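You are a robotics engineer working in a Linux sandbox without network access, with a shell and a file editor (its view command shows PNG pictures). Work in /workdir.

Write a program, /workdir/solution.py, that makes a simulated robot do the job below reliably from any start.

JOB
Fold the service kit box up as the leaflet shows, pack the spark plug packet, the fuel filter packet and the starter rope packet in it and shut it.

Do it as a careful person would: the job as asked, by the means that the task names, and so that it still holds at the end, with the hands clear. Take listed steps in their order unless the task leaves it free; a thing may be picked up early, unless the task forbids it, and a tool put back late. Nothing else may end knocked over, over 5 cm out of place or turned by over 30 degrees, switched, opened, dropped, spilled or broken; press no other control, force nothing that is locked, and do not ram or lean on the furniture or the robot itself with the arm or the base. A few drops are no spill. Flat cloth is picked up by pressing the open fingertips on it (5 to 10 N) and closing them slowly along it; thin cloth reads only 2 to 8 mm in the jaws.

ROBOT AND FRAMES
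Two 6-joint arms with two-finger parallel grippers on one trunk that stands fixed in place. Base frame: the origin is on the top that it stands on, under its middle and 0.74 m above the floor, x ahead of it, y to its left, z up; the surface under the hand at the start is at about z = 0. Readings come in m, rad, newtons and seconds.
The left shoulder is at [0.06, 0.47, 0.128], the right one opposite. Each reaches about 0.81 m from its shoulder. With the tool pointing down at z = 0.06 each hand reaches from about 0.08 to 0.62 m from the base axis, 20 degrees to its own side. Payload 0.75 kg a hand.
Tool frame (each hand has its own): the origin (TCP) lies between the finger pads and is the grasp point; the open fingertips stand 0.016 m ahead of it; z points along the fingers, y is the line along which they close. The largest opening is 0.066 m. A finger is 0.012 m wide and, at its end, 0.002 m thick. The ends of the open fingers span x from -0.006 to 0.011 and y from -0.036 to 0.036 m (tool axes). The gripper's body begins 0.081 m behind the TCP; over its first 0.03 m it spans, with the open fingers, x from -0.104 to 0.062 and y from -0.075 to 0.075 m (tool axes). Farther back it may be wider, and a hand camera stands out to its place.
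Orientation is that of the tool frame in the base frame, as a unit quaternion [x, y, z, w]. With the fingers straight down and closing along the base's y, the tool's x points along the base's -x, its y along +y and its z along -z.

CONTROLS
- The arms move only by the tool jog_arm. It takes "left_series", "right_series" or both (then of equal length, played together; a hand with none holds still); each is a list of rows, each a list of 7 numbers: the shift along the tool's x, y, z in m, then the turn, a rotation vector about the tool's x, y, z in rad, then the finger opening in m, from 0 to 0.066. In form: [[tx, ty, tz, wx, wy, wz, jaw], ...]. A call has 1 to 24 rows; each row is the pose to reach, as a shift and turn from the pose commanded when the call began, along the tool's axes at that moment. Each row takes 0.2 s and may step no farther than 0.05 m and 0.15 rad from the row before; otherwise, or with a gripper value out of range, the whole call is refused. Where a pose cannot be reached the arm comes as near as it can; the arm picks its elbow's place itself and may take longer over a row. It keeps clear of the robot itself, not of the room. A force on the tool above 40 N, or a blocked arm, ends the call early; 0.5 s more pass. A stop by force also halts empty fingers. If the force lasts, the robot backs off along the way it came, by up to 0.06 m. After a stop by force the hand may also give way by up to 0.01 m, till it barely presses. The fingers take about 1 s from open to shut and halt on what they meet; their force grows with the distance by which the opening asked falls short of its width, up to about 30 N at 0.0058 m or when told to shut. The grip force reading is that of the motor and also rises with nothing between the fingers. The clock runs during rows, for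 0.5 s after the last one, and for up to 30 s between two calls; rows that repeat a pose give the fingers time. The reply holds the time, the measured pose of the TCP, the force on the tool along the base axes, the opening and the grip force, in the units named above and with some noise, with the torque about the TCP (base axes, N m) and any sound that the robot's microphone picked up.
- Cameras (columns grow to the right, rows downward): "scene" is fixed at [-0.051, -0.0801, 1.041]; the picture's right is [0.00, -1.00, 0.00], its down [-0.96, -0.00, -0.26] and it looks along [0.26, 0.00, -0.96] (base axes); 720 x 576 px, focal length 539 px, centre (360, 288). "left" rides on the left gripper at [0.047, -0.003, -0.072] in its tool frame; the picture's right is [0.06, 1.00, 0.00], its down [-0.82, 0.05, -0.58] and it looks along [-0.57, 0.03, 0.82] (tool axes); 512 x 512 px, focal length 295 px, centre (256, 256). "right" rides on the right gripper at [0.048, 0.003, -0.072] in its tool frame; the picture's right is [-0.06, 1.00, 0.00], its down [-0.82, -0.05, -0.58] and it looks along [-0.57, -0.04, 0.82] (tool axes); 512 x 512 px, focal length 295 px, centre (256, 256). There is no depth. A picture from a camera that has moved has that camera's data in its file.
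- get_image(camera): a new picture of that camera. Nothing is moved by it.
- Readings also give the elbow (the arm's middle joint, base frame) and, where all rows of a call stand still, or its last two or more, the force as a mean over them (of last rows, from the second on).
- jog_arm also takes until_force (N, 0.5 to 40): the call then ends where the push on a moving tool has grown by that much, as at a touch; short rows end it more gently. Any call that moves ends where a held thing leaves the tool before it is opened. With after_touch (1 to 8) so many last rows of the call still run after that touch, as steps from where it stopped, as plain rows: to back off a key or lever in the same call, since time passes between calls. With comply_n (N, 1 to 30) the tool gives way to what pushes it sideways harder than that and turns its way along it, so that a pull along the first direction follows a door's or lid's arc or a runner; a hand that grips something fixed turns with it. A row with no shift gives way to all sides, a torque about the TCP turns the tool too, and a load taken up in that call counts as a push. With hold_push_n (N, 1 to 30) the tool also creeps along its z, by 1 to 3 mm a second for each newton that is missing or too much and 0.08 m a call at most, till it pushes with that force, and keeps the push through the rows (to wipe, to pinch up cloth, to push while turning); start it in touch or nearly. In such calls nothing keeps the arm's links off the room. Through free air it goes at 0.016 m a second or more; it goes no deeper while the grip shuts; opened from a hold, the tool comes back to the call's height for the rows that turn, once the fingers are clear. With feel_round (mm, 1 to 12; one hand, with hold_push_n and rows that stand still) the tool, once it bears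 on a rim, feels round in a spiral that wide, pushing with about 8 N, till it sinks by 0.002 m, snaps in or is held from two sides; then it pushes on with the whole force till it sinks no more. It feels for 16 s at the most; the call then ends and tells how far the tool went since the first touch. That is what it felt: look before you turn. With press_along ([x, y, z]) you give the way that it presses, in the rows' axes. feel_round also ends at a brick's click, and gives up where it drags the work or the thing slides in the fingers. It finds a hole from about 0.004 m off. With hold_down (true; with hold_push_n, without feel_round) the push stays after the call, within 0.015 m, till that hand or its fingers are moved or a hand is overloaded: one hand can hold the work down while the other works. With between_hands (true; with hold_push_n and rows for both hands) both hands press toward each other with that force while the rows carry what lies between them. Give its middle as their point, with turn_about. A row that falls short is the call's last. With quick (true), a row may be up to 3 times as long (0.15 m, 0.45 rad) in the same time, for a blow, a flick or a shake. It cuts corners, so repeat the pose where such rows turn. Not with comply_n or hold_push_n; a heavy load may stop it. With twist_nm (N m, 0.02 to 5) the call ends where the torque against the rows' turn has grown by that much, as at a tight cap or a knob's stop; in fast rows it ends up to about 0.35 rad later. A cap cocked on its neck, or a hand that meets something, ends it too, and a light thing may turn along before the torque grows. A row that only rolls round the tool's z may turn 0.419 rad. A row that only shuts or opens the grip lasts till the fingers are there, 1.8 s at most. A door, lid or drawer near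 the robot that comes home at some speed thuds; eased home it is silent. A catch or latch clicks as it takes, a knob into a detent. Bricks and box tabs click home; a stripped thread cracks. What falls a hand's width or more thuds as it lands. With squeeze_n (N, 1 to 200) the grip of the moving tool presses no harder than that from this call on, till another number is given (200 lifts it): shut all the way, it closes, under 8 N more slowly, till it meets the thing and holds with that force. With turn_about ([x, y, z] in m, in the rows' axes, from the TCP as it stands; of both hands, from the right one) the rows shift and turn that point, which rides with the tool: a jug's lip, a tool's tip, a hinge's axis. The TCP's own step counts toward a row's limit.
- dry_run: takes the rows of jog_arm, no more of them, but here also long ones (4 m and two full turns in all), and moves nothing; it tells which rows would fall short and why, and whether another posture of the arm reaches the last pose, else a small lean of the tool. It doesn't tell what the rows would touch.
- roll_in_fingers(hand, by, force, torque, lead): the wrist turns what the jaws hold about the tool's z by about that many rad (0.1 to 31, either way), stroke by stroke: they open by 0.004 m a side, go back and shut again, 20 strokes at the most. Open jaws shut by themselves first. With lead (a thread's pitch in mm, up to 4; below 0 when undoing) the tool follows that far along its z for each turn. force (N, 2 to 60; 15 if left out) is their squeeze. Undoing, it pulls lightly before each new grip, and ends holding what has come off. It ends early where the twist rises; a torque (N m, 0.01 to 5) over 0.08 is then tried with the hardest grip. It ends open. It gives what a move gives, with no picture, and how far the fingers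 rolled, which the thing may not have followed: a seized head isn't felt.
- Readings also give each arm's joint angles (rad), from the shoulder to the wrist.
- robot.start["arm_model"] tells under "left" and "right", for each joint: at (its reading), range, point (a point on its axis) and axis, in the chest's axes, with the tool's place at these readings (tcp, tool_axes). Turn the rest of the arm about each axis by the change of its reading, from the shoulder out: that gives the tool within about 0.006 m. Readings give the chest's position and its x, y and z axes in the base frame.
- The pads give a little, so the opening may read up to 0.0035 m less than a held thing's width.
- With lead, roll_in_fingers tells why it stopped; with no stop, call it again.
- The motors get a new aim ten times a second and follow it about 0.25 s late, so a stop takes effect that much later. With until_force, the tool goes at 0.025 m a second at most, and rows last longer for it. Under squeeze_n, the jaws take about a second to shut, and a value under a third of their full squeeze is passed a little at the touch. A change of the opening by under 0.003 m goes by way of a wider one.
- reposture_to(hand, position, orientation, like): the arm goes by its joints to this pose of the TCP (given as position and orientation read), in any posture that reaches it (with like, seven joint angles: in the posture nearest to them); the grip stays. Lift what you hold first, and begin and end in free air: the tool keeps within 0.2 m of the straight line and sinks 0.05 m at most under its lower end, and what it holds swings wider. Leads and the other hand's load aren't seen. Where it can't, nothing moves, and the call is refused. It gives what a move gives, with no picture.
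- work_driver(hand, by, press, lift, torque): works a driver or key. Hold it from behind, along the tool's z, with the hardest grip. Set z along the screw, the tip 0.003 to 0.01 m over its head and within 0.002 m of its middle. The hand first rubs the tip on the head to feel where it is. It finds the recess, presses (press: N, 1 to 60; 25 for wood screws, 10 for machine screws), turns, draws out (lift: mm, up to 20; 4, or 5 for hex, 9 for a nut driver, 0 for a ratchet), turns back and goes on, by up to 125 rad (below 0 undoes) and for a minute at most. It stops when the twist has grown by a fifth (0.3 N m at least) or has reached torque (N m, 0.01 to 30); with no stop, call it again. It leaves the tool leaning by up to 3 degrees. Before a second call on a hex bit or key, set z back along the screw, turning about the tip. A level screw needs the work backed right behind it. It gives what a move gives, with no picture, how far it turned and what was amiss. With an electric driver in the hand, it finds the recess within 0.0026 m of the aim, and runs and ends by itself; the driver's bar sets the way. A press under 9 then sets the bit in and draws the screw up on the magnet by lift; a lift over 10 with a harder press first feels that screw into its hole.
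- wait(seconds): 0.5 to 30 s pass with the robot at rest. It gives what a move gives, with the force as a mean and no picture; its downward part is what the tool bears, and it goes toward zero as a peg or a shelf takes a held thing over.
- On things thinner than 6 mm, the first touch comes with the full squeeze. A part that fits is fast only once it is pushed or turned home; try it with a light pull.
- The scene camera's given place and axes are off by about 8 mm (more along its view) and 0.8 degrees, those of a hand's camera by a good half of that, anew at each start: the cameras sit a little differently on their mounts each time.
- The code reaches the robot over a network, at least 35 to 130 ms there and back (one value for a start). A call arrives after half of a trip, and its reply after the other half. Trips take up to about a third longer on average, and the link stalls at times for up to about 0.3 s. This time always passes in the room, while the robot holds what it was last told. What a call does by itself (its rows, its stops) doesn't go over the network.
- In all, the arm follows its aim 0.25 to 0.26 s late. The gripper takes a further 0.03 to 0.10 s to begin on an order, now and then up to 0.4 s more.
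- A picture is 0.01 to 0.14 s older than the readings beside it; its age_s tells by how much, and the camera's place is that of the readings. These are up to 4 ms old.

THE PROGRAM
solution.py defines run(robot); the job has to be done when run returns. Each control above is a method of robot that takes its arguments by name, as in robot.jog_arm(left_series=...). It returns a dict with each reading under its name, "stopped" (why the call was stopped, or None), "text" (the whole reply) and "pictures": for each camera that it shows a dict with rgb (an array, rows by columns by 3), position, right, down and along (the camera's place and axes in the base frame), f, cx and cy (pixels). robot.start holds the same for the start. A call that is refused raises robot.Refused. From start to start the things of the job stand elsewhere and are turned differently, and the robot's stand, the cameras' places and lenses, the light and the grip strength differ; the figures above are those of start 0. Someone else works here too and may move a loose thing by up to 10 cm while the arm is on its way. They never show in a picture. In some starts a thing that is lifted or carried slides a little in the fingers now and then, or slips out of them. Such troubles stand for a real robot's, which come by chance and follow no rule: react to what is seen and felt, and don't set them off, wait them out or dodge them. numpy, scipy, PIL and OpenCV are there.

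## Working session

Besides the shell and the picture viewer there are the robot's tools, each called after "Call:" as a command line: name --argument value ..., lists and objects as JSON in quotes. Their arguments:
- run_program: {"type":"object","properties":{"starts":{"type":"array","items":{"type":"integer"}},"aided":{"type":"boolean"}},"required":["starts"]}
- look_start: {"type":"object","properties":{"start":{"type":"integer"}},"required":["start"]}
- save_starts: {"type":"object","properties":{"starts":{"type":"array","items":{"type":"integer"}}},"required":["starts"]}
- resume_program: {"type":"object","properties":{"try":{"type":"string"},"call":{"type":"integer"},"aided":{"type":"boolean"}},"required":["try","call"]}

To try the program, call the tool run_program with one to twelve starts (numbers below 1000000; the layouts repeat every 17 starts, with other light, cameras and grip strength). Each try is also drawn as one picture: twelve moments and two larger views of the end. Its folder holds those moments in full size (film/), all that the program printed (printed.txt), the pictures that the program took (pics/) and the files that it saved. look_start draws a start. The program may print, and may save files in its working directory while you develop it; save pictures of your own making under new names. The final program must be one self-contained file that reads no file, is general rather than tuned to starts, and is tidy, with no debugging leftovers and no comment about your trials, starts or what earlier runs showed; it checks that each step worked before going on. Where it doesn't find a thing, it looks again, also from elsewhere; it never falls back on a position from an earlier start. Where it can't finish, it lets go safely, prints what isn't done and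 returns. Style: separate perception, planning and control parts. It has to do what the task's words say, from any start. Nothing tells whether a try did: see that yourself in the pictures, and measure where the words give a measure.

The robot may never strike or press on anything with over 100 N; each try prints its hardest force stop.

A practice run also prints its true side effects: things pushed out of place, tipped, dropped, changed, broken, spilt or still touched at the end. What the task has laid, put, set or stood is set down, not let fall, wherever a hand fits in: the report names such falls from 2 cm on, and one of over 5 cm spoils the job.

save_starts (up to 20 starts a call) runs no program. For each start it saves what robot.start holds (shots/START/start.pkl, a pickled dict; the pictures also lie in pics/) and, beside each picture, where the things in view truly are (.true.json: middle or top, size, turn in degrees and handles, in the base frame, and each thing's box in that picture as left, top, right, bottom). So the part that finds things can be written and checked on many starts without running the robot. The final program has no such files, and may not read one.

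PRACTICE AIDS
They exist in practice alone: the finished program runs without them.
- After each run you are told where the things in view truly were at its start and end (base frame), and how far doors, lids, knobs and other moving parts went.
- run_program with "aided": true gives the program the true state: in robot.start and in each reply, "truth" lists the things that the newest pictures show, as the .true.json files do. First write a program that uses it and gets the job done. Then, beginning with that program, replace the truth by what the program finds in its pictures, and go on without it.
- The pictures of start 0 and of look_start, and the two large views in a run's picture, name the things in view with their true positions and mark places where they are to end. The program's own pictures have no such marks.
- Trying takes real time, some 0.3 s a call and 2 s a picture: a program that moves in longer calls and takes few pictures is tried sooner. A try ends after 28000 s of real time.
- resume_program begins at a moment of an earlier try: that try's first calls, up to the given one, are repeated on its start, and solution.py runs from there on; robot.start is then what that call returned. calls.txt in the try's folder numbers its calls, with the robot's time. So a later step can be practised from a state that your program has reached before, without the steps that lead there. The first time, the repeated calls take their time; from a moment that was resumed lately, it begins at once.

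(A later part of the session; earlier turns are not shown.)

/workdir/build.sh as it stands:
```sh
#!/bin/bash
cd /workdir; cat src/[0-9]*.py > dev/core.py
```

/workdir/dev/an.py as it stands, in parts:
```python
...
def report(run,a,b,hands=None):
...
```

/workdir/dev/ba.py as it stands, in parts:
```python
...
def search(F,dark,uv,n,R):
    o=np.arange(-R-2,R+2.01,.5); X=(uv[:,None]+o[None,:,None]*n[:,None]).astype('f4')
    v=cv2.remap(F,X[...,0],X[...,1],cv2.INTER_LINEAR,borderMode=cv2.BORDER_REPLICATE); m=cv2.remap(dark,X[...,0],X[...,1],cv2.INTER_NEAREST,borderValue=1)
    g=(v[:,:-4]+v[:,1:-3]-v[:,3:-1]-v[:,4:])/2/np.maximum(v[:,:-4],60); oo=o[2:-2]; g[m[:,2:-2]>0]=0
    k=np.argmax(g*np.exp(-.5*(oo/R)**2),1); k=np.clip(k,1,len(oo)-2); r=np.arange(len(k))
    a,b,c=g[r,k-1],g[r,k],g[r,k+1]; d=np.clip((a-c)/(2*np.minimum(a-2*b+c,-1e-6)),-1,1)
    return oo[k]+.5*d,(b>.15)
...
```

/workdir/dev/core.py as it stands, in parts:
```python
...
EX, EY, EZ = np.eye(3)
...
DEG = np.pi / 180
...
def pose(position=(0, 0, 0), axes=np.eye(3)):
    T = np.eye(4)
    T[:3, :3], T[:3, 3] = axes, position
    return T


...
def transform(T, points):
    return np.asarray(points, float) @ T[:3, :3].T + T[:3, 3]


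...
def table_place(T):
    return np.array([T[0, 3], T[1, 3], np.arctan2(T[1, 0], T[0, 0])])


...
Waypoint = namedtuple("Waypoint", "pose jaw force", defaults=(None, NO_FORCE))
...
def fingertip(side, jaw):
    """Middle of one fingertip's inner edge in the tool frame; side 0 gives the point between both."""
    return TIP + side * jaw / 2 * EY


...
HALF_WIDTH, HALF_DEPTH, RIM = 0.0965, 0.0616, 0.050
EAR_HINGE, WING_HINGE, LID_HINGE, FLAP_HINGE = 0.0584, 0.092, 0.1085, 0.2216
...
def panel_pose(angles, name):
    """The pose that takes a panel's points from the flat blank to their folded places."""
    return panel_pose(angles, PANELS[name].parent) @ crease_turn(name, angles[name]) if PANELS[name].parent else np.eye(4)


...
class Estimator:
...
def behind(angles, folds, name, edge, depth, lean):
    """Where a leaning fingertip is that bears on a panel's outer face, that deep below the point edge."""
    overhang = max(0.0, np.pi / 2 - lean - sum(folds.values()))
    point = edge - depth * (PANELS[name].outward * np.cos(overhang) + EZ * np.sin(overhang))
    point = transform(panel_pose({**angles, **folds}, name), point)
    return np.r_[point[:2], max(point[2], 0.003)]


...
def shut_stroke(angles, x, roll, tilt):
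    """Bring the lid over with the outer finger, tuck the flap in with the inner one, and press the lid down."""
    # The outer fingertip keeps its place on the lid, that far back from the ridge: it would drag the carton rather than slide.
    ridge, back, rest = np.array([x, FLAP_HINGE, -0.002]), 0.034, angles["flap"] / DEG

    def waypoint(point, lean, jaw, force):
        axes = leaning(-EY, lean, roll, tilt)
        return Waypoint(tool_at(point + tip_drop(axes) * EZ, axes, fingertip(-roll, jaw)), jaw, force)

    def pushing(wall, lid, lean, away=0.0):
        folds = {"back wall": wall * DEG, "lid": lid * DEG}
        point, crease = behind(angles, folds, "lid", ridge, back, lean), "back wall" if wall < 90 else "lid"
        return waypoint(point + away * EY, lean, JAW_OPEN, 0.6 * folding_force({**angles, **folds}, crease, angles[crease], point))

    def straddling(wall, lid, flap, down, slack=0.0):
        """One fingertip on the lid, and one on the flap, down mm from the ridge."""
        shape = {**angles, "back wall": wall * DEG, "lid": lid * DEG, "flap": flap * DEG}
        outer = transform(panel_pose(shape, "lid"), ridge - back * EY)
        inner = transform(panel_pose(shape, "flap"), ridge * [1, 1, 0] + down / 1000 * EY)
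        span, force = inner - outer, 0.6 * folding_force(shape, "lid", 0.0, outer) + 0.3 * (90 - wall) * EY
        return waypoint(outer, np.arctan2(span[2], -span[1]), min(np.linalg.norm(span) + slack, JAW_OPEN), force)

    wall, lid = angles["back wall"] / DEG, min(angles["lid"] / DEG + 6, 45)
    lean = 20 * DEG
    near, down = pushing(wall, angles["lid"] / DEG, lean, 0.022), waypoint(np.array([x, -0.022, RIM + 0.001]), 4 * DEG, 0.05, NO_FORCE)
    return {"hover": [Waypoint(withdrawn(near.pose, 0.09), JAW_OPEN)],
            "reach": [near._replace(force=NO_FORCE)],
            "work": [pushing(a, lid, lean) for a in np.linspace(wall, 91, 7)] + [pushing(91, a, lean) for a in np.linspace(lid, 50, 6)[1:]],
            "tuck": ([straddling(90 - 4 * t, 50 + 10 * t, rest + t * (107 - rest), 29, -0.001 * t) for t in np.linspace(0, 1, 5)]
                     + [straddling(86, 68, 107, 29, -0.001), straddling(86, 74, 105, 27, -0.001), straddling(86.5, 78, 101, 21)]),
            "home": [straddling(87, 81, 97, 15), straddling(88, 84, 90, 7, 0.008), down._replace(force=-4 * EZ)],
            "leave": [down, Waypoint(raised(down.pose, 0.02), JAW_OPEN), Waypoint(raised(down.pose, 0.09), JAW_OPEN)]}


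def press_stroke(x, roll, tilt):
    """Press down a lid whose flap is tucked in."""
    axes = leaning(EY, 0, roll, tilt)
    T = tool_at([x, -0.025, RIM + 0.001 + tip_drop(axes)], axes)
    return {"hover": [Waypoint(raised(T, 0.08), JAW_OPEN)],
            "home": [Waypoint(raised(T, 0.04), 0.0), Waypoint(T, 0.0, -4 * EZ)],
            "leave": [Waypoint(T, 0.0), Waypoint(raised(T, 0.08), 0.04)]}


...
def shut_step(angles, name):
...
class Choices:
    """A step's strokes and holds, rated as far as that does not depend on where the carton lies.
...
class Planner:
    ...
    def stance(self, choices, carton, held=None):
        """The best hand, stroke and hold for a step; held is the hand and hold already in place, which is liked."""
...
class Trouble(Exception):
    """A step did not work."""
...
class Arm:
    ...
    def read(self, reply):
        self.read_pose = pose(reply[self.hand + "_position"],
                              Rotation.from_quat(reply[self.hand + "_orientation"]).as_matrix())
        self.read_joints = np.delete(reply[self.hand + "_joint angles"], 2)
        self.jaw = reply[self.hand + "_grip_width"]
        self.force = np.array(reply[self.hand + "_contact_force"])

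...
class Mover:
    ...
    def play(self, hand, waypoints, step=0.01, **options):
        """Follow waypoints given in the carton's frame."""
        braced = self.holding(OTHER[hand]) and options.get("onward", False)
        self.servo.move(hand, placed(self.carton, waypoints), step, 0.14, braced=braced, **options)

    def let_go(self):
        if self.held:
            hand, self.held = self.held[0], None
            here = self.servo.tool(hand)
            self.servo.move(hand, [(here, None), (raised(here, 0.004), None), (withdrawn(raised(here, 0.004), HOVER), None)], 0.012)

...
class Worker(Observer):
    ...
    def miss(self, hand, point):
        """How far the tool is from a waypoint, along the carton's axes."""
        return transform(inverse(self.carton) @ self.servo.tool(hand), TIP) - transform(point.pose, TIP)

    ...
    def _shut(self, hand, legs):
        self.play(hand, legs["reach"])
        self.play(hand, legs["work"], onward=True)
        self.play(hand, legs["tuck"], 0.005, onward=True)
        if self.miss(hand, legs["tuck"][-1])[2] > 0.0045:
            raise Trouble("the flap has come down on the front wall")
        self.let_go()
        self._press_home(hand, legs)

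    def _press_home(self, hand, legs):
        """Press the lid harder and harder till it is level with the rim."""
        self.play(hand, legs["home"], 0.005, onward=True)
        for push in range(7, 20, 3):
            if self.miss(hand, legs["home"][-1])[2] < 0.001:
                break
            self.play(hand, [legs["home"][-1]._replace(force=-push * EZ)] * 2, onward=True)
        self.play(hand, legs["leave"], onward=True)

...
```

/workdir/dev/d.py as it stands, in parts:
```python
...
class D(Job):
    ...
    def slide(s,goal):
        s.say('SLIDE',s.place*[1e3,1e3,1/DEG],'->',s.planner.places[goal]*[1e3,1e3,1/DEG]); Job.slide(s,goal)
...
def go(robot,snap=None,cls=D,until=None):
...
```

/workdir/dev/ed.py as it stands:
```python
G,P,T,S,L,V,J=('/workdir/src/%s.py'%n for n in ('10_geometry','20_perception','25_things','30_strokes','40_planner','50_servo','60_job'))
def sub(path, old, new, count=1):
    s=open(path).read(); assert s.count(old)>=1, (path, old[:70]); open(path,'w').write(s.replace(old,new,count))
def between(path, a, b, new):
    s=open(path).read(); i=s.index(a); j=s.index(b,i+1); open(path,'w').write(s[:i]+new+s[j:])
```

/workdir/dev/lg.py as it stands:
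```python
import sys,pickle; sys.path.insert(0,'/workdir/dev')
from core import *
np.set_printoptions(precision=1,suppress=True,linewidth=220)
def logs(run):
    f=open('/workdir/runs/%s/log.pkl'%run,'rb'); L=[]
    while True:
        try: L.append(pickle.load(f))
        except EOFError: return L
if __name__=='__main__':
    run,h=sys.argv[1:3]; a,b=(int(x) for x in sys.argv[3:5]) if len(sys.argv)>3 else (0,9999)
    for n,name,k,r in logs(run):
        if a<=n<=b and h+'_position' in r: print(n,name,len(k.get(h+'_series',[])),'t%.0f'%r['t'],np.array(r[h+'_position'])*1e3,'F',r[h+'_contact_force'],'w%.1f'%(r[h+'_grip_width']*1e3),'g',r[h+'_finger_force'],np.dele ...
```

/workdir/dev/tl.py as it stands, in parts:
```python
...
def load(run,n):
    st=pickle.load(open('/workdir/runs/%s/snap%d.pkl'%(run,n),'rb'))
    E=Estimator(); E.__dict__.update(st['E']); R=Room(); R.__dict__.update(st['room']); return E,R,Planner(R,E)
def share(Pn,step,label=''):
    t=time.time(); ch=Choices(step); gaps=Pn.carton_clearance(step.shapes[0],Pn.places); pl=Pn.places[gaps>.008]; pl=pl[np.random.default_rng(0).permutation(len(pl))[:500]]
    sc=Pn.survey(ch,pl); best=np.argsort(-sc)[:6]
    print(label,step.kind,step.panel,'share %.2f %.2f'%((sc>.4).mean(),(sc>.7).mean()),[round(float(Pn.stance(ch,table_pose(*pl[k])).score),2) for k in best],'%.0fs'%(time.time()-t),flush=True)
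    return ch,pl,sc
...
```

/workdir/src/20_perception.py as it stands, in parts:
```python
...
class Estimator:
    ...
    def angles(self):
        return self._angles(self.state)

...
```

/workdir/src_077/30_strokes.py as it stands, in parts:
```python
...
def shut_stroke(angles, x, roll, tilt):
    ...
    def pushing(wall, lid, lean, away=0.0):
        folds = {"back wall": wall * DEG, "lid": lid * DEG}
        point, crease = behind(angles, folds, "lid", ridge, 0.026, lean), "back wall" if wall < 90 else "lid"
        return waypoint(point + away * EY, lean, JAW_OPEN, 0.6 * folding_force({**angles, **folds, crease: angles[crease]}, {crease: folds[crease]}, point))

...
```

```bash
cd /workdir && cat > /tmp/e.py <<'EOF'
import sys; sys.path.insert(0,'dev')
from ed import *
sub(S,"np.array([x, FLAP_HINGE, -0.002]), 0.034, angles","np.array([x, FLAP_HINGE, -0.002]), 0.026, angles")
sub(S,"    # The outer fingertip keeps its place on the lid, that far back from the ridge: it would drag the carton rather than slide.\n",
"    # The outer fingertip does not slide on the lid. It is set so near the ridge that the flap's edge passes freely by the inner one.\n")
sub(S,'''    def straddling(wall, lid, flap, down, slack=0.0):
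        """One fingertip on the lid, and one on the flap, down mm from the ridge."""''','''    def straddling(wall, lid, flap, down, slack=-0.003):
        """One fingertip on the lid, and one on the flap, down mm from the ridge; the pads give a little."""''')
sub(S,"np.array([x, -0.022, RIM + 0.001]), 4 * DEG, 0.05","np.array([x, -0.025, RIM + 0.001]), 0.0, 0.045")
between(S,'''            "tuck": ([straddling(90 - 4''','''            "leave": [down, Way''','''            "tuck": [straddling(90 - 3 * t, 50 + 10 * t, rest + t * (107 - rest), 27, -0.003 * t) for t in np.linspace(0, 1, 5)],
            "enter": [straddling(87, 62, 107, 27), straddling(87, 67, 107, 26), straddling(87, 72, 107, 24), straddling(87, 78, 104, 19)],
            "home": [straddling(87, 81, 98, 14, 0), straddling(88, 84, 90, 7, 0.008), down._replace(force=-4 * EZ)],
''')
between(J,'''        self.play(hand, legs["tuck"], 0.005, onward=True)
        if self.miss''','''    def _press_home''','''        self.play(hand, legs["tuck"], 0.005, onward=True)
        for tighter in (0, 0.003, 0.006):      # a flap that comes down on the front wall holds the hand up
            enter = [pinched(point, tighter) for point in legs["enter"]]
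            self.play(hand, enter + [enter[-1]._replace(force=enter[-1].force - 3 * EZ)] * 2, 0.005, onward=True)
            if self.miss(hand, enter[-1])[2] < 0.0035:
                self.let_go()
                return self._press_home(hand, legs)
            self.play(hand, enter[::-1], 0.005, onward=True)
        raise Trouble("the flap comes down on the front wall")

''')
sub(S,'''def press_stroke(''','''def pinched(point, by):
    """A waypoint with the finger that is nearer to the front wall drawn in by so much."""
    return Waypoint(point.pose @ pose(np.sign(point.pose[1, 1]) * by / 2 * EY), point.jaw - by, point.force)


def press_stroke(''')
EOF
python3 /tmp/e.py && ./build.sh && cat > /tmp/t.py <<'EOF'
import sys; sys.path.insert(0,'/workdir/dev')
from tl import *
E,R,Pn=load('081_start0',577); A=E.angles
st=shut_step(A,'lid')
for k,leg in st.strokes[0].legs.items():
    if k in('tuck','enter','home'):
        for p in leg: print(k,(transform(p.pose,fingertip(-1,p.jaw))*1e3).round(),(transform(p.pose,fingertip(1,p.jaw))*1e3).round(),round(p.jaw*1e3),'lean',round(np.arctan2(-p.pose[1,2],-p.pose[2,2])/DEG),p.force.round(1))
ch,pl,sc=share(Pn,st); print(ch.stroke_ratings[:10], np.sort(ch.pair_ratings.max(1))[-5:])
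for s,n in((0,577),(1,559),(3,519),(4,564),(6,564),(14,491),(7,650),(9,722)):
    E,R,Pn=load('081_start%d'%s,n); x=Pn.stance(Choices(shut_step(E.angles,'lid')),E.carton); print(s,round(x.score,2),x.hand,table_place(E.carton)*[1,1,1/DEG])
EOF
python3 /tmp/t.py
```

```text
tuck [  0.  -3. 108.] [  0. -52. 119.] 50 lean 13 [ 0.  -1.6 -1.7]
tuck [  0.  -4. 105.] [  0. -51. 108.] 47 lean 4 [ 0.  -1.3 -1.8]
tuck [  0.  -5. 103.] [  0. -48.  99.] 43 lean -5 [ 0.  -1.  -1.8]
tuck [  0.  -6. 101.] [  0. -43.  92.] 38 lean -15 [ 0.  -0.7 -1.8]
tuck [  0.  -7. 100.] [  0. -37.  86.] 33 lean -24 [ 0.  -0.4 -1.9]
enter [ 0. -9. 97.] [  0. -38.  83.] 33 lean -26 [ 0.  -0.4 -1.9]
enter [  0. -13.  91.] [  0. -41.  75.] 32 lean -29 [ 0.  -0.2 -2. ]
enter [  0. -16.  84.] [  0. -42.  68.] 31 lean -32 [ 0.  -0.  -2.1]
enter [  0. -19.  75.] [  0. -44.  61.] 29 lean -29 [ 0.   0.2 -2.2]
home [  0. -20.  71.] [  0. -49.  59.] 31 lean -23 [ 0.   0.3 -2.2]
home [  0. -23.  64.] [  0. -59.  56.] 37 lean -13 [ 0.   0.2 -2.3]
home [  0. -25.  51.] [  0. -70.  51.] 45 lean 0 [-0. -0. -4.]
 shut lid share 0.23 0.00 [0.57, 0.57, 0.57, 0.57, 0.57, 0.57] 3s
[ 0.65  1.79 -1.03  0.39 -1.22  0.65 -1.03  1.79 -1.22  0.39] [1.5  1.5  1.5  1.51 1.51]
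0 0.54 left [ 0.32  0.14 30.26]
1 -1 None [  0.28  -0.05 138.56]
3 0.25 left [ 0.32  0.14 29.82]
4 0.51 left [ 0.32  0.14 30.14]
6 0.6 right [  0.28  -0.18 170.14]
14 0.28 left [ 0.24  0.06 40.38]
7 0.6 left [ 0.3   0.14 20.77]
9 0.48 left [ 0.3   0.14 30.37]
```

```bash
cd /workdir && cat > solution.py <<'EOF'
import sys; sys.path.insert(0,'/workdir/dev')
from d import *
SN=[('081_start%d'%s,n) for s,n in((0,577),(1,559),(3,519),(4,564),(6,564),(14,491),(7,650),(9,722),(15,579),(16,680))]
def run(robot): go(robot,SN,until=lambda s:s.tries[shut_step,'lid']>=2)
EOF
```

```text
(no output)
```

Call:
resume_program --try "081_start0" --call 577 --aided true

```text
start 0: the program ran to its end; ended at 1395 s after 22 calls; force stops 2, the hardest at 44 N; side effects: none; picture: runs/082_start0/film.png
truly, at the start (base frame, m): service kit box middle [0.088, -0.216, 0.002], turned -149.0 degrees; spark plug packet middle [0.183, 0.001, 0.01], turned -55.0 degrees; service kit box inside top [0.089, -0.217, 0.003], turned -149.0 degrees; fuel filter packet middle [0.273, -0.101, 0.01], turned 14.0 degrees; starter rope packet middle [0.484, 0.134, 0.009], turned -99.0 degrees; service kit box left front ear middle [0.145, -0.078, 0.002], turned to -0.0 degrees (shut 90.0, open 0.0); service kit box left side middle [0.191, -0.153, 0.002], turned to 0.0 degrees (shut 90.0, open 0.0); service kit box lid flap middle [0.214, -0.421, 0.002], turned to 0.0 degrees (shut 90.0, open 0.0); service kit box left lid wing middle [0.269, -0.302, 0.002], turned to 0.0 degrees (shut 90.0, open 0.0); service kit box lid middle [0.174, -0.357, 0.002], turned to -0.0 degrees (shut 90.0, open 0.0); service kit box left back ear middle [0.235, -0.225, 0.002],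 turned to 0.0 degrees (shut 90.0, open 0.0); box leaflet middle [0.521, -0.185, 0.133], turned -80.0 degrees; service kit box back wall middle [0.133, -0.288, 0.002], turned to -0.0 degrees (shut 90.0, open 0.0); service kit box front wall middle [0.044, -0.143, 0.002], turned to -0.0 degrees (shut 90.0, open 0.0); service kit box wall top middle [0.03, -0.12, 0.002], turned to -0.0 degrees (shut 90.0, open 0.0); service kit box inner wall middle [0.016, -0.097, 0.002], turned to -0.0 degrees (shut 90.0, open 0.0)
truly, at the end (base frame, m): service kit box inside top [0.314, 0.137, 0.003], turned 32.0 degrees; yellow spray tip middle [0.17, 0.38, 0.008], turned -95.0 degrees; red spray tip middle [0.13, 0.3, 0.008], turned -83.0 degrees; service kit box back wall middle [0.282, 0.188, 0.025], turned to 87.5 degrees (shut 90.0, open 0.0); service kit box right lid wing middle [0.391, 0.188, 0.029], turned to 89.1 degrees (shut 90.0, open 0.0); service kit box right side middle [0.398, 0.186, 0.025], turned to 89.7 degrees (shut 90.0, open 0.0); service kit box lid middle [0.311, 0.141, 0.046], turned to 95.1 degrees (shut 90.0, open 0.0); box leaflet middle [0.521, -0.185, 0.133], turned -80.0 degrees; service kit box left lid wing middle [0.234, 0.091, 0.029], turned to 88.6 degrees (shut 90.0, open 0.0); service kit box wall top middle [0.346, 0.085, 0.048], turned to 93.3 degrees (shut 90.0, open 0.0); service kit box left side middle [0.233, 0.085, 0.025], turned to 89.7 degrees (shut 90.0, open 0.0); service kit box lid flap middle [0.341, 0.092, 0.024], turned to 84.5 degrees (shut 90.0, open 0.0); service kit box inner wall middle [0.344, 0.089, 0.025], turned to 85.8 degrees (shut 90.0, open 0.0); service kit box front wall middle [0.348, 0.082, 0.025], turned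 to 89.4 degrees (shut 90.0, open 0.0)
truly, parts that move: service kit box left front ear turns from 90 (shut) to 0 (open) degrees: -0 at the start, -55.4 to 159.7 on the way, 89.6 at the end; service kit box left side turns from 90 (shut) to 0 (open) degrees: 0 at the start, 0 to 154.9 on the way, 89.7 at the end; service kit box lid flap turns from 90 (shut) to 0 (open) degrees: 0 at the start, 0 to 99.8 on the way, 84.5 at the end; service kit box left lid wing turns from 90 (shut) to 0 (open) degrees: 0 at the start, 0 to 172 on the way, 88.6 at the end; service kit box lid turns from 90 (shut) to 0 (open) degrees: -0 at the start, -0.8 to 95.1 on the way, 95.1 at the end; service kit box left back ear turns from 90 (shut) to 0 (open) degrees: 0 at the start, -55.3 to 160.5 on the way, 89.4 at the end; service kit box back wall turns from 90 (shut) to 0 (open) degrees: -0 at the start, -4.1 to 90.5 on the way, 87.5 at the end; service kit box front wall turns from 90 (shut) to 0 (open) degrees: -0 at the start, -0.9 to 90.4 on the way, 89.4 at the end
The box is folded, packed and shut.
```

Call:
resume_program --try "081_start6" --call 564 --aided true

```text
start 6: the program ran to its end; ended at 1396 s after 22 calls; force stops 2, the hardest at 40 N; side effects: none; picture: runs/083_start6/film.png
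truly, at the start (base frame, m): service kit box middle [0.194, -0.173, 0.002], turned 145.0 degrees; spark plug packet middle [0.295, 0.129, 0.01], turned -70.0 degrees; service kit box inside top [0.193, -0.174, 0.003], turned 145.0 degrees; fuel filter packet middle [0.094, 0.074, 0.01], turned -139.0 degrees; starter rope packet middle [0.344, 0.038, 0.009], turned -102.0 degrees; service kit box left front ear middle [0.343, -0.171, 0.002], turned to -0.0 degrees (shut 90.0, open 0.0); service kit box left side middle [0.292, -0.242, 0.002], turned to 0.0 degrees (shut 90.0, open 0.0); service kit box front wall middle [0.243, -0.103, 0.002], turned to -0.0 degrees (shut 90.0, open 0.0); service kit box wall top middle [0.259, -0.081, 0.002], turned to -0.0 degrees (shut 90.0, open 0.0); service kit box inner wall middle [0.274, -0.06, 0.002], turned to -0.0 degrees (shut 90.0, open 0.0); service kit box left back ear middle [0.243, -0.311, 0.002], turned to 0.0 degrees (shut 90.0, open 0.0); service kit box back wall middle [0.145, -0.242, 0.002], turned to -0.0 degrees (shut 90.0, open 0.0); box leaflet middle [0.571, -0.111, 0.133], turned -82.0 degrees; service kit box right front ear middle [0.146, -0.032, 0.002], turned to -0.0 degrees (shut 90.0, open 0.0); service kit box right side middle [0.096, -0.103, 0.002], turned to 0.0 degrees (shut 90.0, open 0.0); service kit box left lid wing middle [0.186, -0.373, 0.002], turned to 0.0 degrees (shut 90.0, open 0.0)
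truly, at the end (base frame, m): service kit box inside top [0.277, -0.182, 0.003], turned 167.0 degrees; yellow spray tip middle [0.22, 0.43, 0.008], turned -95.0 degrees; red spray tip middle [0.18, 0.35, 0.008], turned -83.0 degrees; service kit box back wall middle [0.263, -0.241, 0.025], turned to 87.3 degrees (shut 90.0, open 0.0); service kit box lid middle [0.276, -0.187, 0.048], turned to 93.6 degrees (shut 90.0, open 0.0); service kit box left side middle [0.372, -0.201, 0.025], turned to 89.3 degrees (shut 90.0, open 0.0); service kit box right lid wing middle [0.186, -0.165, 0.03], turned to 88.5 degrees (shut 90.0, open 0.0); service kit box right side middle [0.183, -0.159, 0.025], turned to 90.2 degrees (shut 90.0, open 0.0); service kit box wall top middle [0.29, -0.123, 0.049], turned to 90.5 degrees (shut 90.0, open 0.0); service kit box lid flap middle [0.288, -0.131, 0.027], turned to 86.0 degrees (shut 90.0, open 0.0); service kit box inner wall middle [0.289, -0.127, 0.025], turned to 88.6 degrees (shut 90.0, open 0.0); service kit box front wall middle [0.29, -0.12, 0.025], turned to 89.4 degrees (shut 90.0, open 0.0)
truly, parts that move: service kit box left front ear turns from 90 (shut) to 0 (open) degrees: -0 at the start, -47.6 to 161.3 on the way, 89.6 at the end; service kit box left side turns from 90 (shut) to 0 (open) degrees: 0 at the start, 0 to 153.2 on the way, 89.3 at the end; service kit box front wall turns from 90 (shut) to 0 (open) degrees: -0 at the start, -3.9 to 90.8 on the way, 89.4 at the end; service kit box wall top turns from 90 (shut) to 0 (open) degrees: -0 at the start, -0.6 to 108.4 on the way, 90.5 at the end; service kit box inner wall turns from 90 (shut) to 0 (open) degrees: -0 at the start, -0.6 to 109.9 on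 the way, 88.6 at the end; service kit box left back ear turns from 90 (shut) to 0 (open) degrees: 0 at the start, -47.5 to 160 on the way, 89.4 at the end; service kit box back wall turns from 90 (shut) to 0 (open) degrees: -0 at the start, -0.4 to 90.5 on the way, 87.3 at the end; service kit box right front ear turns from 90 (shut) to 0 (open) degrees: -0 at the start, -73.2 to 157.9 on the way, 89.6 at the end
The box is folded, packed and shut.
```

```bash
cd /workdir/dev && cat ../runs/082_start0/say.txt && python3 an.py 082_start0 585 600 && cat ../runs/083_start6/say.txt && python3 an.py 083_start6 572 590
```

```text
598 t1388 c7 SHUT lid @585 l 0.54/0.00 (2) -> WT93 IW87 BW88 lid94 flap85 LFE81(90) RFE83(90) e[ 2.  2. -0.]
The box is folded, packed and shut.
586 l10 [  1. 209.  63.][  1. 147.  85.] F[-1. -1. -7.] box[-2. -1. -0.]    
587 l24 [  1.  41. 133.][  1. -21. 156.] F[  2. -15.   4.] | r24 [-85. -60.  51.] F[ -3.   2. -21.] box[-2. -1. -0.] tilt2 lid12 BW90  
588 l8 [  1.  -5. 105.][  1. -67. 128.] F[  2. -15.   1.] | r8 [-85. -59.  52.] F[ -4.  -2. -21.] box[-2. -2. -1.]  lid49  
589 l10 [  0. -10. 101.][ -0. -41.  88.] F[  2. -18.   1.] | r10 [-85. -59.  52.] F[ -6.  -2. -21.] box[-2. -2. -1.]  flap98 lid65  
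590 l9 [ -2. -20.  71.][ -2. -46.  56.] F[-1.  2. -6.] | r9 [-86. -59.  52.] F[ -5.  -1. -21.] box[-6.  3.  2.]  flap95 lid81 LW89 RW89  
591 r6 [-115.  -58.   80.] F[ -9. -11.   6.] box[-6.  5.  2.]  flap93  
592 l6 [  1. -23.  47.][  1. -67.  46.] F[-3. 16.  0.] box[-5.  0.  2.]  flap85 lid95  
593 l11 [  1. -13. 140.][  0. -79. 140.] F[ 1. -1.  8.] box[-5.  0.  2.]    
594 r21 [-350. -460.  190.][-383. -517.  190.] F[-8.  4. -3.] box[-5.  0.  2.]  BW88  
595 l6 [-56.   9. 150.][-23. -49. 151.] F[ -1. -10.   3.] box[-5.  0.  2.]    
597 l11 [ 75.   3. 138.][118.   3.  88.] F[ 12. -15.   1.] box[-5.  1.  2.]    
599 l21 [124. 352. 191.][ 91. 295. 191.] F[-8.  5. -6.] box[-5.  1.  2.]    
585 t1388 c6 SHUT lid @572 r 0.60/0.10 (2) -> BW89 lid91 flap89(86) e[-2. -3.  0.]
The box is folded, packed and shut.
573 r10 [ -7. 147.  88.][  0. 209.  67.] F[-0. -2. -6.] box[-1. -1. -0.]    
574 l24 [ 85. -59.  50.] F[  2.  -8. -22.] | r24 [ -8. -22. 157.][ -0.  40. 136.] F[ -6. -12.   2.] box[-1. -2.  1.]  lid13 RBE90 BW90  
575 l8 [ 85. -59.  50.] F[  4. -19. -22.] | r8 [ -7. -67. 130.][ -0.  -5. 108.] F[ -6. -12.  -0.] box[-1. -2.  1.]  lid49  
576 l10 [ 85. -59.  50.] F[  1.   1. -19.] | r10 [  2. -39.  91.][ -2.  -9. 103.] F[ -6. -12.   2.] box[-0. -2.  1.]  flap97 lid64 WT90 IW89  
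577 l9 [ 86. -59.  50.] F[  1.  -6. -22.] | r9 [  4. -45.  60.][  0. -21.  73.] F[-1.  4. -5.] box[ 2.  3. -2.]  flap93 lid81 RW89  
578 l6 [117. -57.  77.] F[0. 3. 7.] box[ 2.  4. -2.]    
579 r6 [ -1. -67.  50.][ -1. -22.  51.] F[ 8. 12. -1.] box[ 2.  1. -2.]  flap86 lid93  
580 r12 [ -3. -80. 142.][ -2. -14. 142.] F[-1. -0.  9.] box[ 2.  1. -3.]    
581 r12 [-32.  -4. 159.][ 33.   7. 159.] F[ 7. 12. -3.] box[ 2.  1. -3.]  BW87  
583 r20 [-16. 259. 191.][-27. 324. 192.] F[11.  3. -3.] box[ 2.  0. -3.]    
584 l23 [ 81. -58. 111.][103.   4. 111.] F[ 0. -6. -5.] box[ 2.  0. -3.]    
586 l24 [ 146. -668.  190.][ 134. -603.  190.] F[ 9.  0. -4.] box[ 2.  0. -3.]  LBE89  
```

```bash
cd /workdir && cat > /tmp/e.py <<'EOF'
import sys; sys.path.insert(0,'dev')
from ed import *
between(S,'''    # The outer fingertip does not slide''','''    def waypoint(point, lean''','''    # The outer fingertip is set so near the ridge that the flap's edge passes freely by the inner one.
    ridge, rest = np.array([x, FLAP_HINGE, -0.002]), angles["flap"] / DEG

''')
sub(S,'behind(angles, folds, "lid", ridge, back, lean), "back wall"','behind(angles, folds, "lid", ridge, 0.026, lean), "back wall"')
between(S,'''    def straddling(''','''        span, force = inner''','''    def straddling(wall, lid, flap, down, back=23, slack=-0.0035):
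        """One fingertip on the flap and one on the lid, down and back mm from the ridge; the pads give a little."""
        shape = {**angles, "back wall": wall * DEG, "lid": lid * DEG, "flap": flap * DEG}
        outer = transform(panel_pose(shape, "lid"), ridge - back / 1000 * EY)
        inner = transform(panel_pose(shape, "flap"), ridge * [1, 1, 0] + down / 1000 * EY)
''')
between(S,'''            "tuck": [straddling(90 - 3''','''            "leave": [down, Way''','''            "tuck": [straddling(90 - 3 * t, 50 + 10 * t, rest + t * (107 - rest), 27 - t, 26 - 3 * t, -0.0035 * t) for t in np.linspace(0, 1, 5)],
            "enter": [straddling(87, 62, 107, 26), straddling(87, 67, 107, 25), straddling(87, 72, 107, 23), straddling(87, 78, 105, 19)],
            "home": [straddling(87, 81, 98, 14, slack=0), straddling(88, 84, 90, 7, slack=0.008), down._replace(force=-4 * EZ)],
''')
sub(S,"np.array([x, -0.025, RIM + 0.001]), 0.0, 0.045","np.array([x, -0.027, RIM + 0.001]), 0.0, 0.043")
EOF
python3 /tmp/e.py && ./build.sh && python3 /tmp/t.py | tail -22
```

```text
tuck [  0.  -3. 108.] [  0. -52. 119.] 50 lean 13 [ 0.  -1.6 -1.7]
tuck [  0.  -5. 106.] [  0. -50. 108.] 46 lean 3 [ 0.  -1.3 -1.7]
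tuck [  0.  -6. 104.] [  0. -47. 100.] 41 lean -6 [ 0.  -1.  -1.8]
tuck [  0.  -8. 103.] [  0. -42.  93.] 36 lean -16 [ 0.  -0.7 -1.8]
tuck [  0. -10. 101.] [  0. -36.  88.] 30 lean -27 [ 0.  -0.4 -1.8]
enter [  0. -11.  99.] [  0. -38.  84.] 30 lean -29 [ 0.  -0.3 -1.9]
enter [  0. -15.  92.] [  0. -40.  76.] 29 lean -32 [ 0.  -0.2 -2. ]
enter [  0. -19.  85.] [  0. -42.  69.] 28 lean -35 [ 0.  0. -2.]
enter [  0. -22.  76.] [  0. -44.  62.] 26 lean -34 [ 0.   0.2 -2.1]
home [  0. -23.  71.] [  0. -49.  59.] 29 lean -26 [ 0.   0.4 -2.2]
home [  0. -25.  65.] [  0. -59.  56.] 35 lean -15 [ 0.   0.2 -2.2]
home [  0. -27.  51.] [  0. -70.  51.] 43 lean 0 [-0. -0. -4.]
 shut lid share 0.24 0.00 [0.57, 0.57, 0.57, 0.57, 0.57, 0.57] 3s
[ 0.65  1.79 -1.03  0.39 -1.22  0.65 -1.03  1.79 -1.22  0.39] [1.5  1.5  1.5  1.51 1.51]
0 -1 None [ 0.32  0.14 30.26]
1 -1 None [  0.28  -0.05 138.56]
3 -1 None [ 0.32  0.14 29.82]
4 -1 None [ 0.32  0.14 30.14]
6 0.6 right [  0.28  -0.18 170.14]
14 -1 None [ 0.24  0.06 40.38]
7 0.5 left [ 0.3   0.14 20.77]
9 0.36 left [ 0.3   0.14 30.37]
```

Call:
resume_program --try "081_start0" --call 577 --aided true

```text
start 0: the program ran to its end; ended at 1413 s after 30 calls; force stops 0; side effects: none; picture: runs/084_start0/film.png
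truly, at the start (base frame, m): service kit box middle [0.088, -0.216, 0.002], turned -149.0 degrees; spark plug packet middle [0.183, 0.001, 0.01], turned -55.0 degrees; service kit box inside top [0.089, -0.217, 0.003], turned -149.0 degrees; fuel filter packet middle [0.273, -0.101, 0.01], turned 14.0 degrees; starter rope packet middle [0.484, 0.134, 0.009], turned -99.0 degrees; service kit box left front ear middle [0.145, -0.078, 0.002], turned to -0.0 degrees (shut 90.0, open 0.0); service kit box left side middle [0.191, -0.153, 0.002], turned to 0.0 degrees (shut 90.0, open 0.0); service kit box lid flap middle [0.214, -0.421, 0.002], turned to 0.0 degrees (shut 90.0, open 0.0); service kit box left lid wing middle [0.269, -0.302, 0.002], turned to 0.0 degrees (shut 90.0, open 0.0); service kit box lid middle [0.174, -0.357, 0.002], turned to -0.0 degrees (shut 90.0, open 0.0); service kit box left back ear middle [0.235, -0.225, 0.002], turned to 0.0 degrees (shut 90.0, open 0.0); box leaflet middle [0.521, -0.185, 0.133], turned -80.0 degrees; service kit box back wall middle [0.133, -0.288, 0.002], turned to -0.0 degrees (shut 90.0, open 0.0); service kit box front wall middle [0.044, -0.143, 0.002], turned to -0.0 degrees (shut 90.0, open 0.0); service kit box wall top middle [0.03, -0.12, 0.002], turned to -0.0 degrees (shut 90.0, open 0.0); service kit box inner wall middle [0.016, -0.097, 0.002], turned to -0.0 degrees (shut 90.0, open 0.0)
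truly, at the end (base frame, m): service kit box middle [0.317, 0.137, 0.002], turned 12.0 degrees; service kit box inside top [0.317, 0.139, 0.003], turned 12.0 degrees; yellow spray tip middle [0.17, 0.38, 0.008], turned -95.0 degrees; red spray tip middle [0.13, 0.3, 0.008], turned -83.0 degrees; service kit box back wall middle [0.304, 0.198, 0.025], turned to 87.5 degrees (shut 90.0, open 0.0); service kit box left back ear middle [0.236, 0.18, 0.025], turned to 89.4 degrees (shut 90.0, open 0.0); service kit box lid middle [0.316, 0.144, 0.046], turned to 95.2 degrees (shut 90.0, open 0.0); service kit box left lid wing middle [0.225, 0.123, 0.029], turned to 88.3 degrees (shut 90.0, open 0.0); service kit box right side middle [0.412, 0.157, 0.025], turned to 89.7 degrees (shut 90.0, open 0.0); service kit box left side middle [0.222, 0.117, 0.025], turned to 89.7 degrees (shut 90.0, open 0.0); box leaflet middle [0.521, -0.185, 0.133], turned -80.0 degrees; service kit box wall top middle [0.329, 0.08, 0.048], turned to 93.3 degrees (shut 90.0, open 0.0); service kit box lid flap middle [0.327, 0.088, 0.024], turned to 84.4 degrees (shut 90.0, open 0.0); service kit box inner wall middle [0.328, 0.084, 0.025], turned to 85.9 degrees (shut 90.0, open 0.0); service kit box front wall middle [0.33, 0.077, 0.025], turned to 89.4 degrees (shut 90.0, open 0.0)
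truly, parts that move: service kit box left front ear turns from 90 (shut) to 0 (open) degrees: -0 at the start, -0 to 90 on the way, 89.6 at the end; service kit box left side turns from 90 (shut) to 0 (open) degrees: 0 at the start, 0 to 89.7 on the way, 89.7 at the end; service kit box lid flap turns from 90 (shut) to 0 (open) degrees: 0 at the start, 0 to 94.3 on the way, 84.4 at the end; service kit box left lid wing turns from 90 (shut) to 0 (open) degrees: 0 at the start, 0 to 90.2 on the way, 88.3 at the end; service kit box lid turns from 90 (shut) to 0 (open) degrees: -0 at the start, -0.3 to 95.2 on the way, 95.2 at the end; service kit box left back ear turns from 90 (shut) to 0 (open) degrees: 0 at the start, 0 to 90.1 on the way, 89.4 at the end; service kit box back wall turns from 90 (shut) to 0 (open) degrees: -0 at the start, -0 to 90.6 on the way, 87.5 at the end; service kit box front wall turns from 90 (shut) to 0 (open) degrees: -0 at the start, -0 to 90.3 on the way, 89.4 at the end
The box is folded, packed and shut.
```

```bash
cd /workdir/dev && cat ../runs/084_start0/say.txt && python3 an.py 084_start0 588 594
```

```text
577 t1337 c3 SLIDE [320. 137.  30.] -> [320. 140.  10.]
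583 t1349 c4    drag l pinch [320. 141.  10.]
606 t1406 c10 SHUT lid @592 l 0.47/0.03 (3) -> WT92 IW87 BW88 lid94 flap87 LFE81(90) e[ 2.  2. -0.]
The box is folded, packed and shut.
588 r4 [-85. -59.  68.] F[-1. -3. -6.] box[-2. -1. -0.]    
589 r5 [-84. -58.  52.] F[ -1. -11. -11.] box[-2. -1. -0.]    
590 r3 [-84. -59.  51.] F[ -1.   3. -18.] box[-2. -1. -0.]    
591 l5 [-24. 239. 148.][-24. 177. 170.] F[ 0. -1. -6.] box[-2. -1. -0.]    
593 l9 [-23. 209.  63.][-23. 147.  85.] F[-2.  1. -7.] box[-2. -0.  0.]    
594 l24 [-24.  40. 133.][-24. -22. 156.] F[  7. -13.   2.] | r24 [-84. -58.  51.] F[ -6. -11. -22.] box[-2. -1.  0.]  lid14 BW90  
```

```bash
cd /workdir/dev && python3 an.py 084_start0 594 602
```

```text
594 l24 [-24.  40. 133.][-24. -22. 156.] F[  7. -13.   2.] | r24 [-84. -58.  51.] F[ -6. -11. -22.] box[-2. -1.  0.]  lid14 BW90  
595 l8 [-24.  -5. 104.][-24. -67. 127.] F[  7. -14.   2.] | r8 [-84. -58.  51.] F[ -1.  -0. -22.] box[-2. -1. -1.]  lid50  
596 l10 [-23. -12. 103.][-23. -39.  90.] F[  5. -15.   0.] | r10 [-84. -58.  52.] F[ -3.  -3. -19.] box[-2. -1. -1.]  flap94 lid65 BW83  
597 l9 [-24. -25.  74.][-24. -47.  59.] F[-4.  9. -7.] | r9 [-84. -58.  52.] F[ -3.  -6. -20.] box[-3.  1.  1.]  LW88 lid80 BW86 RW89  
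598 r7 [-114.  -58.   81.] F[ -5. -18.   4.] box[-4.  2.  1.]    
599 l6 [-23. -25.  47.][-23. -68.  46.] F[-6. 14. -0.] box[-5. -1.  2.]  flap84 lid95 BW88  
600 l11 [-22. -15. 139.][-22. -81. 139.] F[ 0. -1.  8.] box[-4.  1.  2.]    
601 l11 [-30.   7. 156.][ 35.  -5. 157.] F[-9. 16. -3.] box[-4.  1.  2.]    
```

```bash
cd /workdir && cat > /tmp/e.py <<'EOF'
import sys; sys.path.insert(0,'dev')
from ed import *
sub(S,'''    ridge, rest = np.array([x, FLAP_HINGE, -0.002]), angles["flap"] / DEG''','''    # Squeezing the flap drives the back wall outwards till the wings bear on the ears, so the hand goes that way from the first.
    ridge, back, rest = np.array([x, FLAP_HINGE, -0.002]), 0.026, angles["flap"] / DEG''')
sub(S,'ridge, 0.026, lean), "back wall"','ridge, back, lean), "back wall"')
sub(S,"down, back=23, slack=-0.0035):","down, slack=-0.003):")
sub(S,'''One fingertip on the flap and one on the lid, down and back mm from the ridge;''','''One fingertip on the lid, and one on the flap, down mm from the ridge;''')
sub(S,"ridge - back / 1000 * EY","ridge - back * EY")
between(S,'''            "tuck": [straddling(90 - 3''','''            "leave": [down, Way''','''            "tuck": [straddling(88 - 4 * min(2 * t, 1), 52 + 10 * t, rest + t * (107 - rest), 27, -0.003 * t) for t in np.linspace(0, 1, 5)],
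            "enter": [straddling(84, 64, 107, 27), straddling(84.5, 69, 107, 26), straddling(85.5, 73.5, 107, 24), straddling(86.5, 78.5, 104, 19)],
            "home": [straddling(87, 81, 98, 14, 0), straddling(88, 84, 90, 7, 0.008), down._replace(force=-4 * EZ)],
''')
sub(S,"np.array([x, -0.027, RIM + 0.001]), 0.0, 0.043","np.array([x, -0.025, RIM + 0.001]), 0.0, 0.045")
EOF
python3 /tmp/e.py && ./build.sh && python3 /tmp/t.py | tail -22
```

```text
tuck [  0.  -1. 107.] [  0. -50. 118.] 50 lean 13 [ 0.  -1.  -1.7]
tuck [  0.  -0. 107.] [  0. -47. 111.] 47 lean 5 [ 0.  -0.3 -1.7]
tuck [  0.   1. 106.] [  0. -42. 104.] 43 lean -3 [ 0.   0.3 -1.7]
tuck [  0.  -1. 103.] [  0. -39.  95.] 38 lean -13 [ 0.   0.4 -1.8]
tuck [  0.  -4. 101.] [  0. -34.  88.] 33 lean -23 [ 0.   0.4 -1.9]
enter [ 0. -6. 98.] [  0. -35.  84.] 33 lean -25 [ 0.   0.5 -1.9]
enter [  0. -10.  91.] [  0. -38.  76.] 32 lean -29 [ 0.   0.5 -2. ]
enter [  0. -15.  84.] [  0. -41.  68.] 31 lean -32 [ 0.   0.4 -2.1]
enter [  0. -19.  75.] [  0. -44.  61.] 29 lean -29 [ 0.   0.4 -2.2]
home [  0. -20.  71.] [  0. -49.  59.] 31 lean -23 [ 0.   0.3 -2.2]
home [  0. -23.  64.] [  0. -59.  56.] 37 lean -13 [ 0.   0.2 -2.3]
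home [  0. -25.  51.] [  0. -70.  51.] 45 lean 0 [-0. -0. -4.]
 shut lid share 0.23 0.00 [0.57, 0.57, 0.57, 0.57, 0.57, 0.57] 2s
[ 0.65  1.79 -1.03  0.39 -1.22  0.65 -1.03  1.79 -1.22  0.39] [1.5  1.5  1.5  1.51 1.51]
0 0.54 left [ 0.32  0.14 30.26]
1 -1 None [  0.28  -0.05 138.56]
3 0.26 left [ 0.32  0.14 29.82]
4 0.52 left [ 0.32  0.14 30.14]
6 0.6 right [  0.28  -0.18 170.14]
14 0.28 left [ 0.24  0.06 40.38]
7 0.6 left [ 0.3   0.14 20.77]
9 0.48 left [ 0.3   0.14 30.37]
```

Call:
resume_program --try "081_start0" --call 577 --aided true

```text
start 0: the program ran to its end; ended at 1400 s after 27 calls; force stops 0; side effects: none; picture: runs/085_start0/film.png
truly, at the start (base frame, m): service kit box middle [0.088, -0.216, 0.002], turned -149.0 degrees; spark plug packet middle [0.183, 0.001, 0.01], turned -55.0 degrees; service kit box inside top [0.089, -0.217, 0.003], turned -149.0 degrees; fuel filter packet middle [0.273, -0.101, 0.01], turned 14.0 degrees; starter rope packet middle [0.484, 0.134, 0.009], turned -99.0 degrees; service kit box left front ear middle [0.145, -0.078, 0.002], turned to -0.0 degrees (shut 90.0, open 0.0); service kit box left side middle [0.191, -0.153, 0.002], turned to 0.0 degrees (shut 90.0, open 0.0); service kit box lid flap middle [0.214, -0.421, 0.002], turned to 0.0 degrees (shut 90.0, open 0.0); service kit box left lid wing middle [0.269, -0.302, 0.002], turned to 0.0 degrees (shut 90.0, open 0.0); service kit box lid middle [0.174, -0.357, 0.002], turned to -0.0 degrees (shut 90.0, open 0.0); service kit box left back ear middle [0.235, -0.225, 0.002], turned to 0.0 degrees (shut 90.0, open 0.0); box leaflet middle [0.521, -0.185, 0.133], turned -80.0 degrees; service kit box back wall middle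 [0.133, -0.288, 0.002], turned to -0.0 degrees (shut 90.0, open 0.0); service kit box front wall middle [0.044, -0.143, 0.002], turned to -0.0 degrees (shut 90.0, open 0.0); service kit box wall top middle [0.03, -0.12, 0.002], turned to -0.0 degrees (shut 90.0, open 0.0); service kit box inner wall middle [0.016, -0.097, 0.002], turned to -0.0 degrees (shut 90.0, open 0.0)
truly, at the end (base frame, m): service kit box middle [0.313, 0.137, 0.002], turned 32.0 degrees; service kit box inside top [0.312, 0.138, 0.003], turned 32.0 degrees; yellow spray tip middle [0.17, 0.38, 0.008], turned -95.0 degrees; red spray tip middle [0.13, 0.3, 0.008], turned -83.0 degrees; service kit box back wall middle [0.28, 0.19, 0.025], turned to 87.3 degrees (shut 90.0, open 0.0); service kit box right lid wing middle [0.389, 0.19, 0.031], turned to 89.0 degrees (shut 90.0, open 0.0); service kit box right side middle [0.395, 0.189, 0.025], turned to 89.7 degrees (shut 90.0, open 0.0); service kit box lid middle [0.309, 0.143, 0.048], turned to 93.2 degrees (shut 90.0, open 0.0); box leaflet middle [0.521, -0.185, 0.133], turned -80.0 degrees; service kit box left lid wing middle [0.233, 0.091, 0.031], turned to 88.9 degrees (shut 90.0, open 0.0); service kit box wall top middle [0.345, 0.087, 0.048], turned to 93.3 degrees (shut 90.0, open 0.0); service kit box lid flap middle [0.34, 0.094, 0.028], turned to 86.3 degrees (shut 90.0, open 0.0); service kit box left side middle [0.232, 0.085, 0.025], turned to 89.7 degrees (shut 90.0, open 0.0); service kit box inner wall middle [0.342, 0.091, 0.025], turned to 85.8 degrees (shut 90.0, open 0.0); service kit box front wall middle [0.346, 0.085, 0.025], turned to 89.4 degrees (shut 90.0, open 0.0)
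truly, parts that move: service kit box left front ear turns from 90 (shut) to 0 (open) degrees: -0 at the start, -0 to 90.6 on the way, 89.6 at the end; service kit box left side turns from 90 (shut) to 0 (open) degrees: 0 at the start, 0 to 89.7 on the way, 89.7 at the end; service kit box lid flap turns from 90 (shut) to 0 (open) degrees: 0 at the start, 0 to 102.4 on the way, 86.3 at the end; service kit box left lid wing turns from 90 (shut) to 0 (open) degrees: 0 at the start, 0 to 90.2 on the way, 88.9 at the end; service kit box lid turns from 90 (shut) to 0 (open) degrees: -0 at the start, -0.1 to 93.2 on the way, 93.2 at the end; service kit box left back ear turns from 90 (shut) to 0 (open) degrees: 0 at the start, 0 to 90.1 on the way, 89.4 at the end; service kit box back wall turns from 90 (shut) to 0 (open) degrees: -0 at the start, -0 to 90.5 on the way, 87.3 at the end; service kit box front wall turns from 90 (shut) to 0 (open) degrees: -0 at the start, -0 to 90.3 on the way, 89.4 at the end
The box is folded, packed and shut.
```

```bash
cd /workdir/dev && cat > sh.py <<'EOF'
# sh.py run: say.txt and the calls of each shut
import sys,re,subprocess
from an import *
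run=sys.argv[1]; t=open('/workdir/runs/%s/say.txt'%run).read()
for l in t.splitlines():
    m=re.search(r'SHUT lid @(\d+)',l)
    if m: print(l[:150]); h=re.search(r'@\d+ (\w)',l).group(1); report(run,int(m.group(1))+3,int(m.group(1))+int(sys.argv[2]) if len(sys.argv)>2 else int(m.group(1))+7,h)
print(t.splitlines()[-1])
EOF
python3 sh.py 085_start0
```

```text
603 t1392 c6 SHUT lid @585 l 0.54/0.00 (3) -> WT93 IW87 BW87 lid95 flap84 LFE83(90) e[4. 3. 0.]
588 l8 [  1.  -4. 105.][  0. -66. 128.] F[  2. -14.   1.] box[-2. -1. -1.]  lid49  
589 l8 [  0.  -5. 103.][  0. -36.  91.] F[  2. -16.  -0.] box[-2. -1. -1.]  flap102 lid63  
590 l9 [ -1. -18.  80.][ -1. -45.  64.] F[  1. -18.   5.] box[-5.  3.  2.]  flap93 lid77 RW89 in row 9 (left hand): the held t 
591 l1 [ -1. -20.  72.][ -1. -45.  58.] F[-3. 20. -5.] box[-5.  4.  3.]  lid81  
592 l0 [ -1. -19.  71.][ -1. -45.  57.] F[-3. 16. -5.] box[-5.  4.  3.]    
The box is folded, packed and shut.
```

```bash
cd /workdir && sed -i 's/straddling(86.5, 78.5, 104, 19)\]/straddling(86.5, 78.5, 101, 20, -0.002)]/' src/30_strokes.py && ./build.sh && cat > solution.py <<'EOF'
import sys; sys.path.insert(0,'/workdir/dev')
from d import *
SN=[('081_start%d'%s,n) for s,n in((0,577),(6,564))]
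class X(D):
    def _shut(s,hand,legs):
        by=-0.007 if hand=='left' else 0.005
        legs=dict(legs,tuck=[pinched(p,by*k/4) for k,p in enumerate(legs['tuck'])],enter=[pinched(p,by) for p in legs['enter']])
        D._shut(s,hand,legs)
def run(robot): go(robot,SN,X,until=lambda s:s.tries[shut_step,'lid']>=2)
EOF
```

```text
(no output)
```

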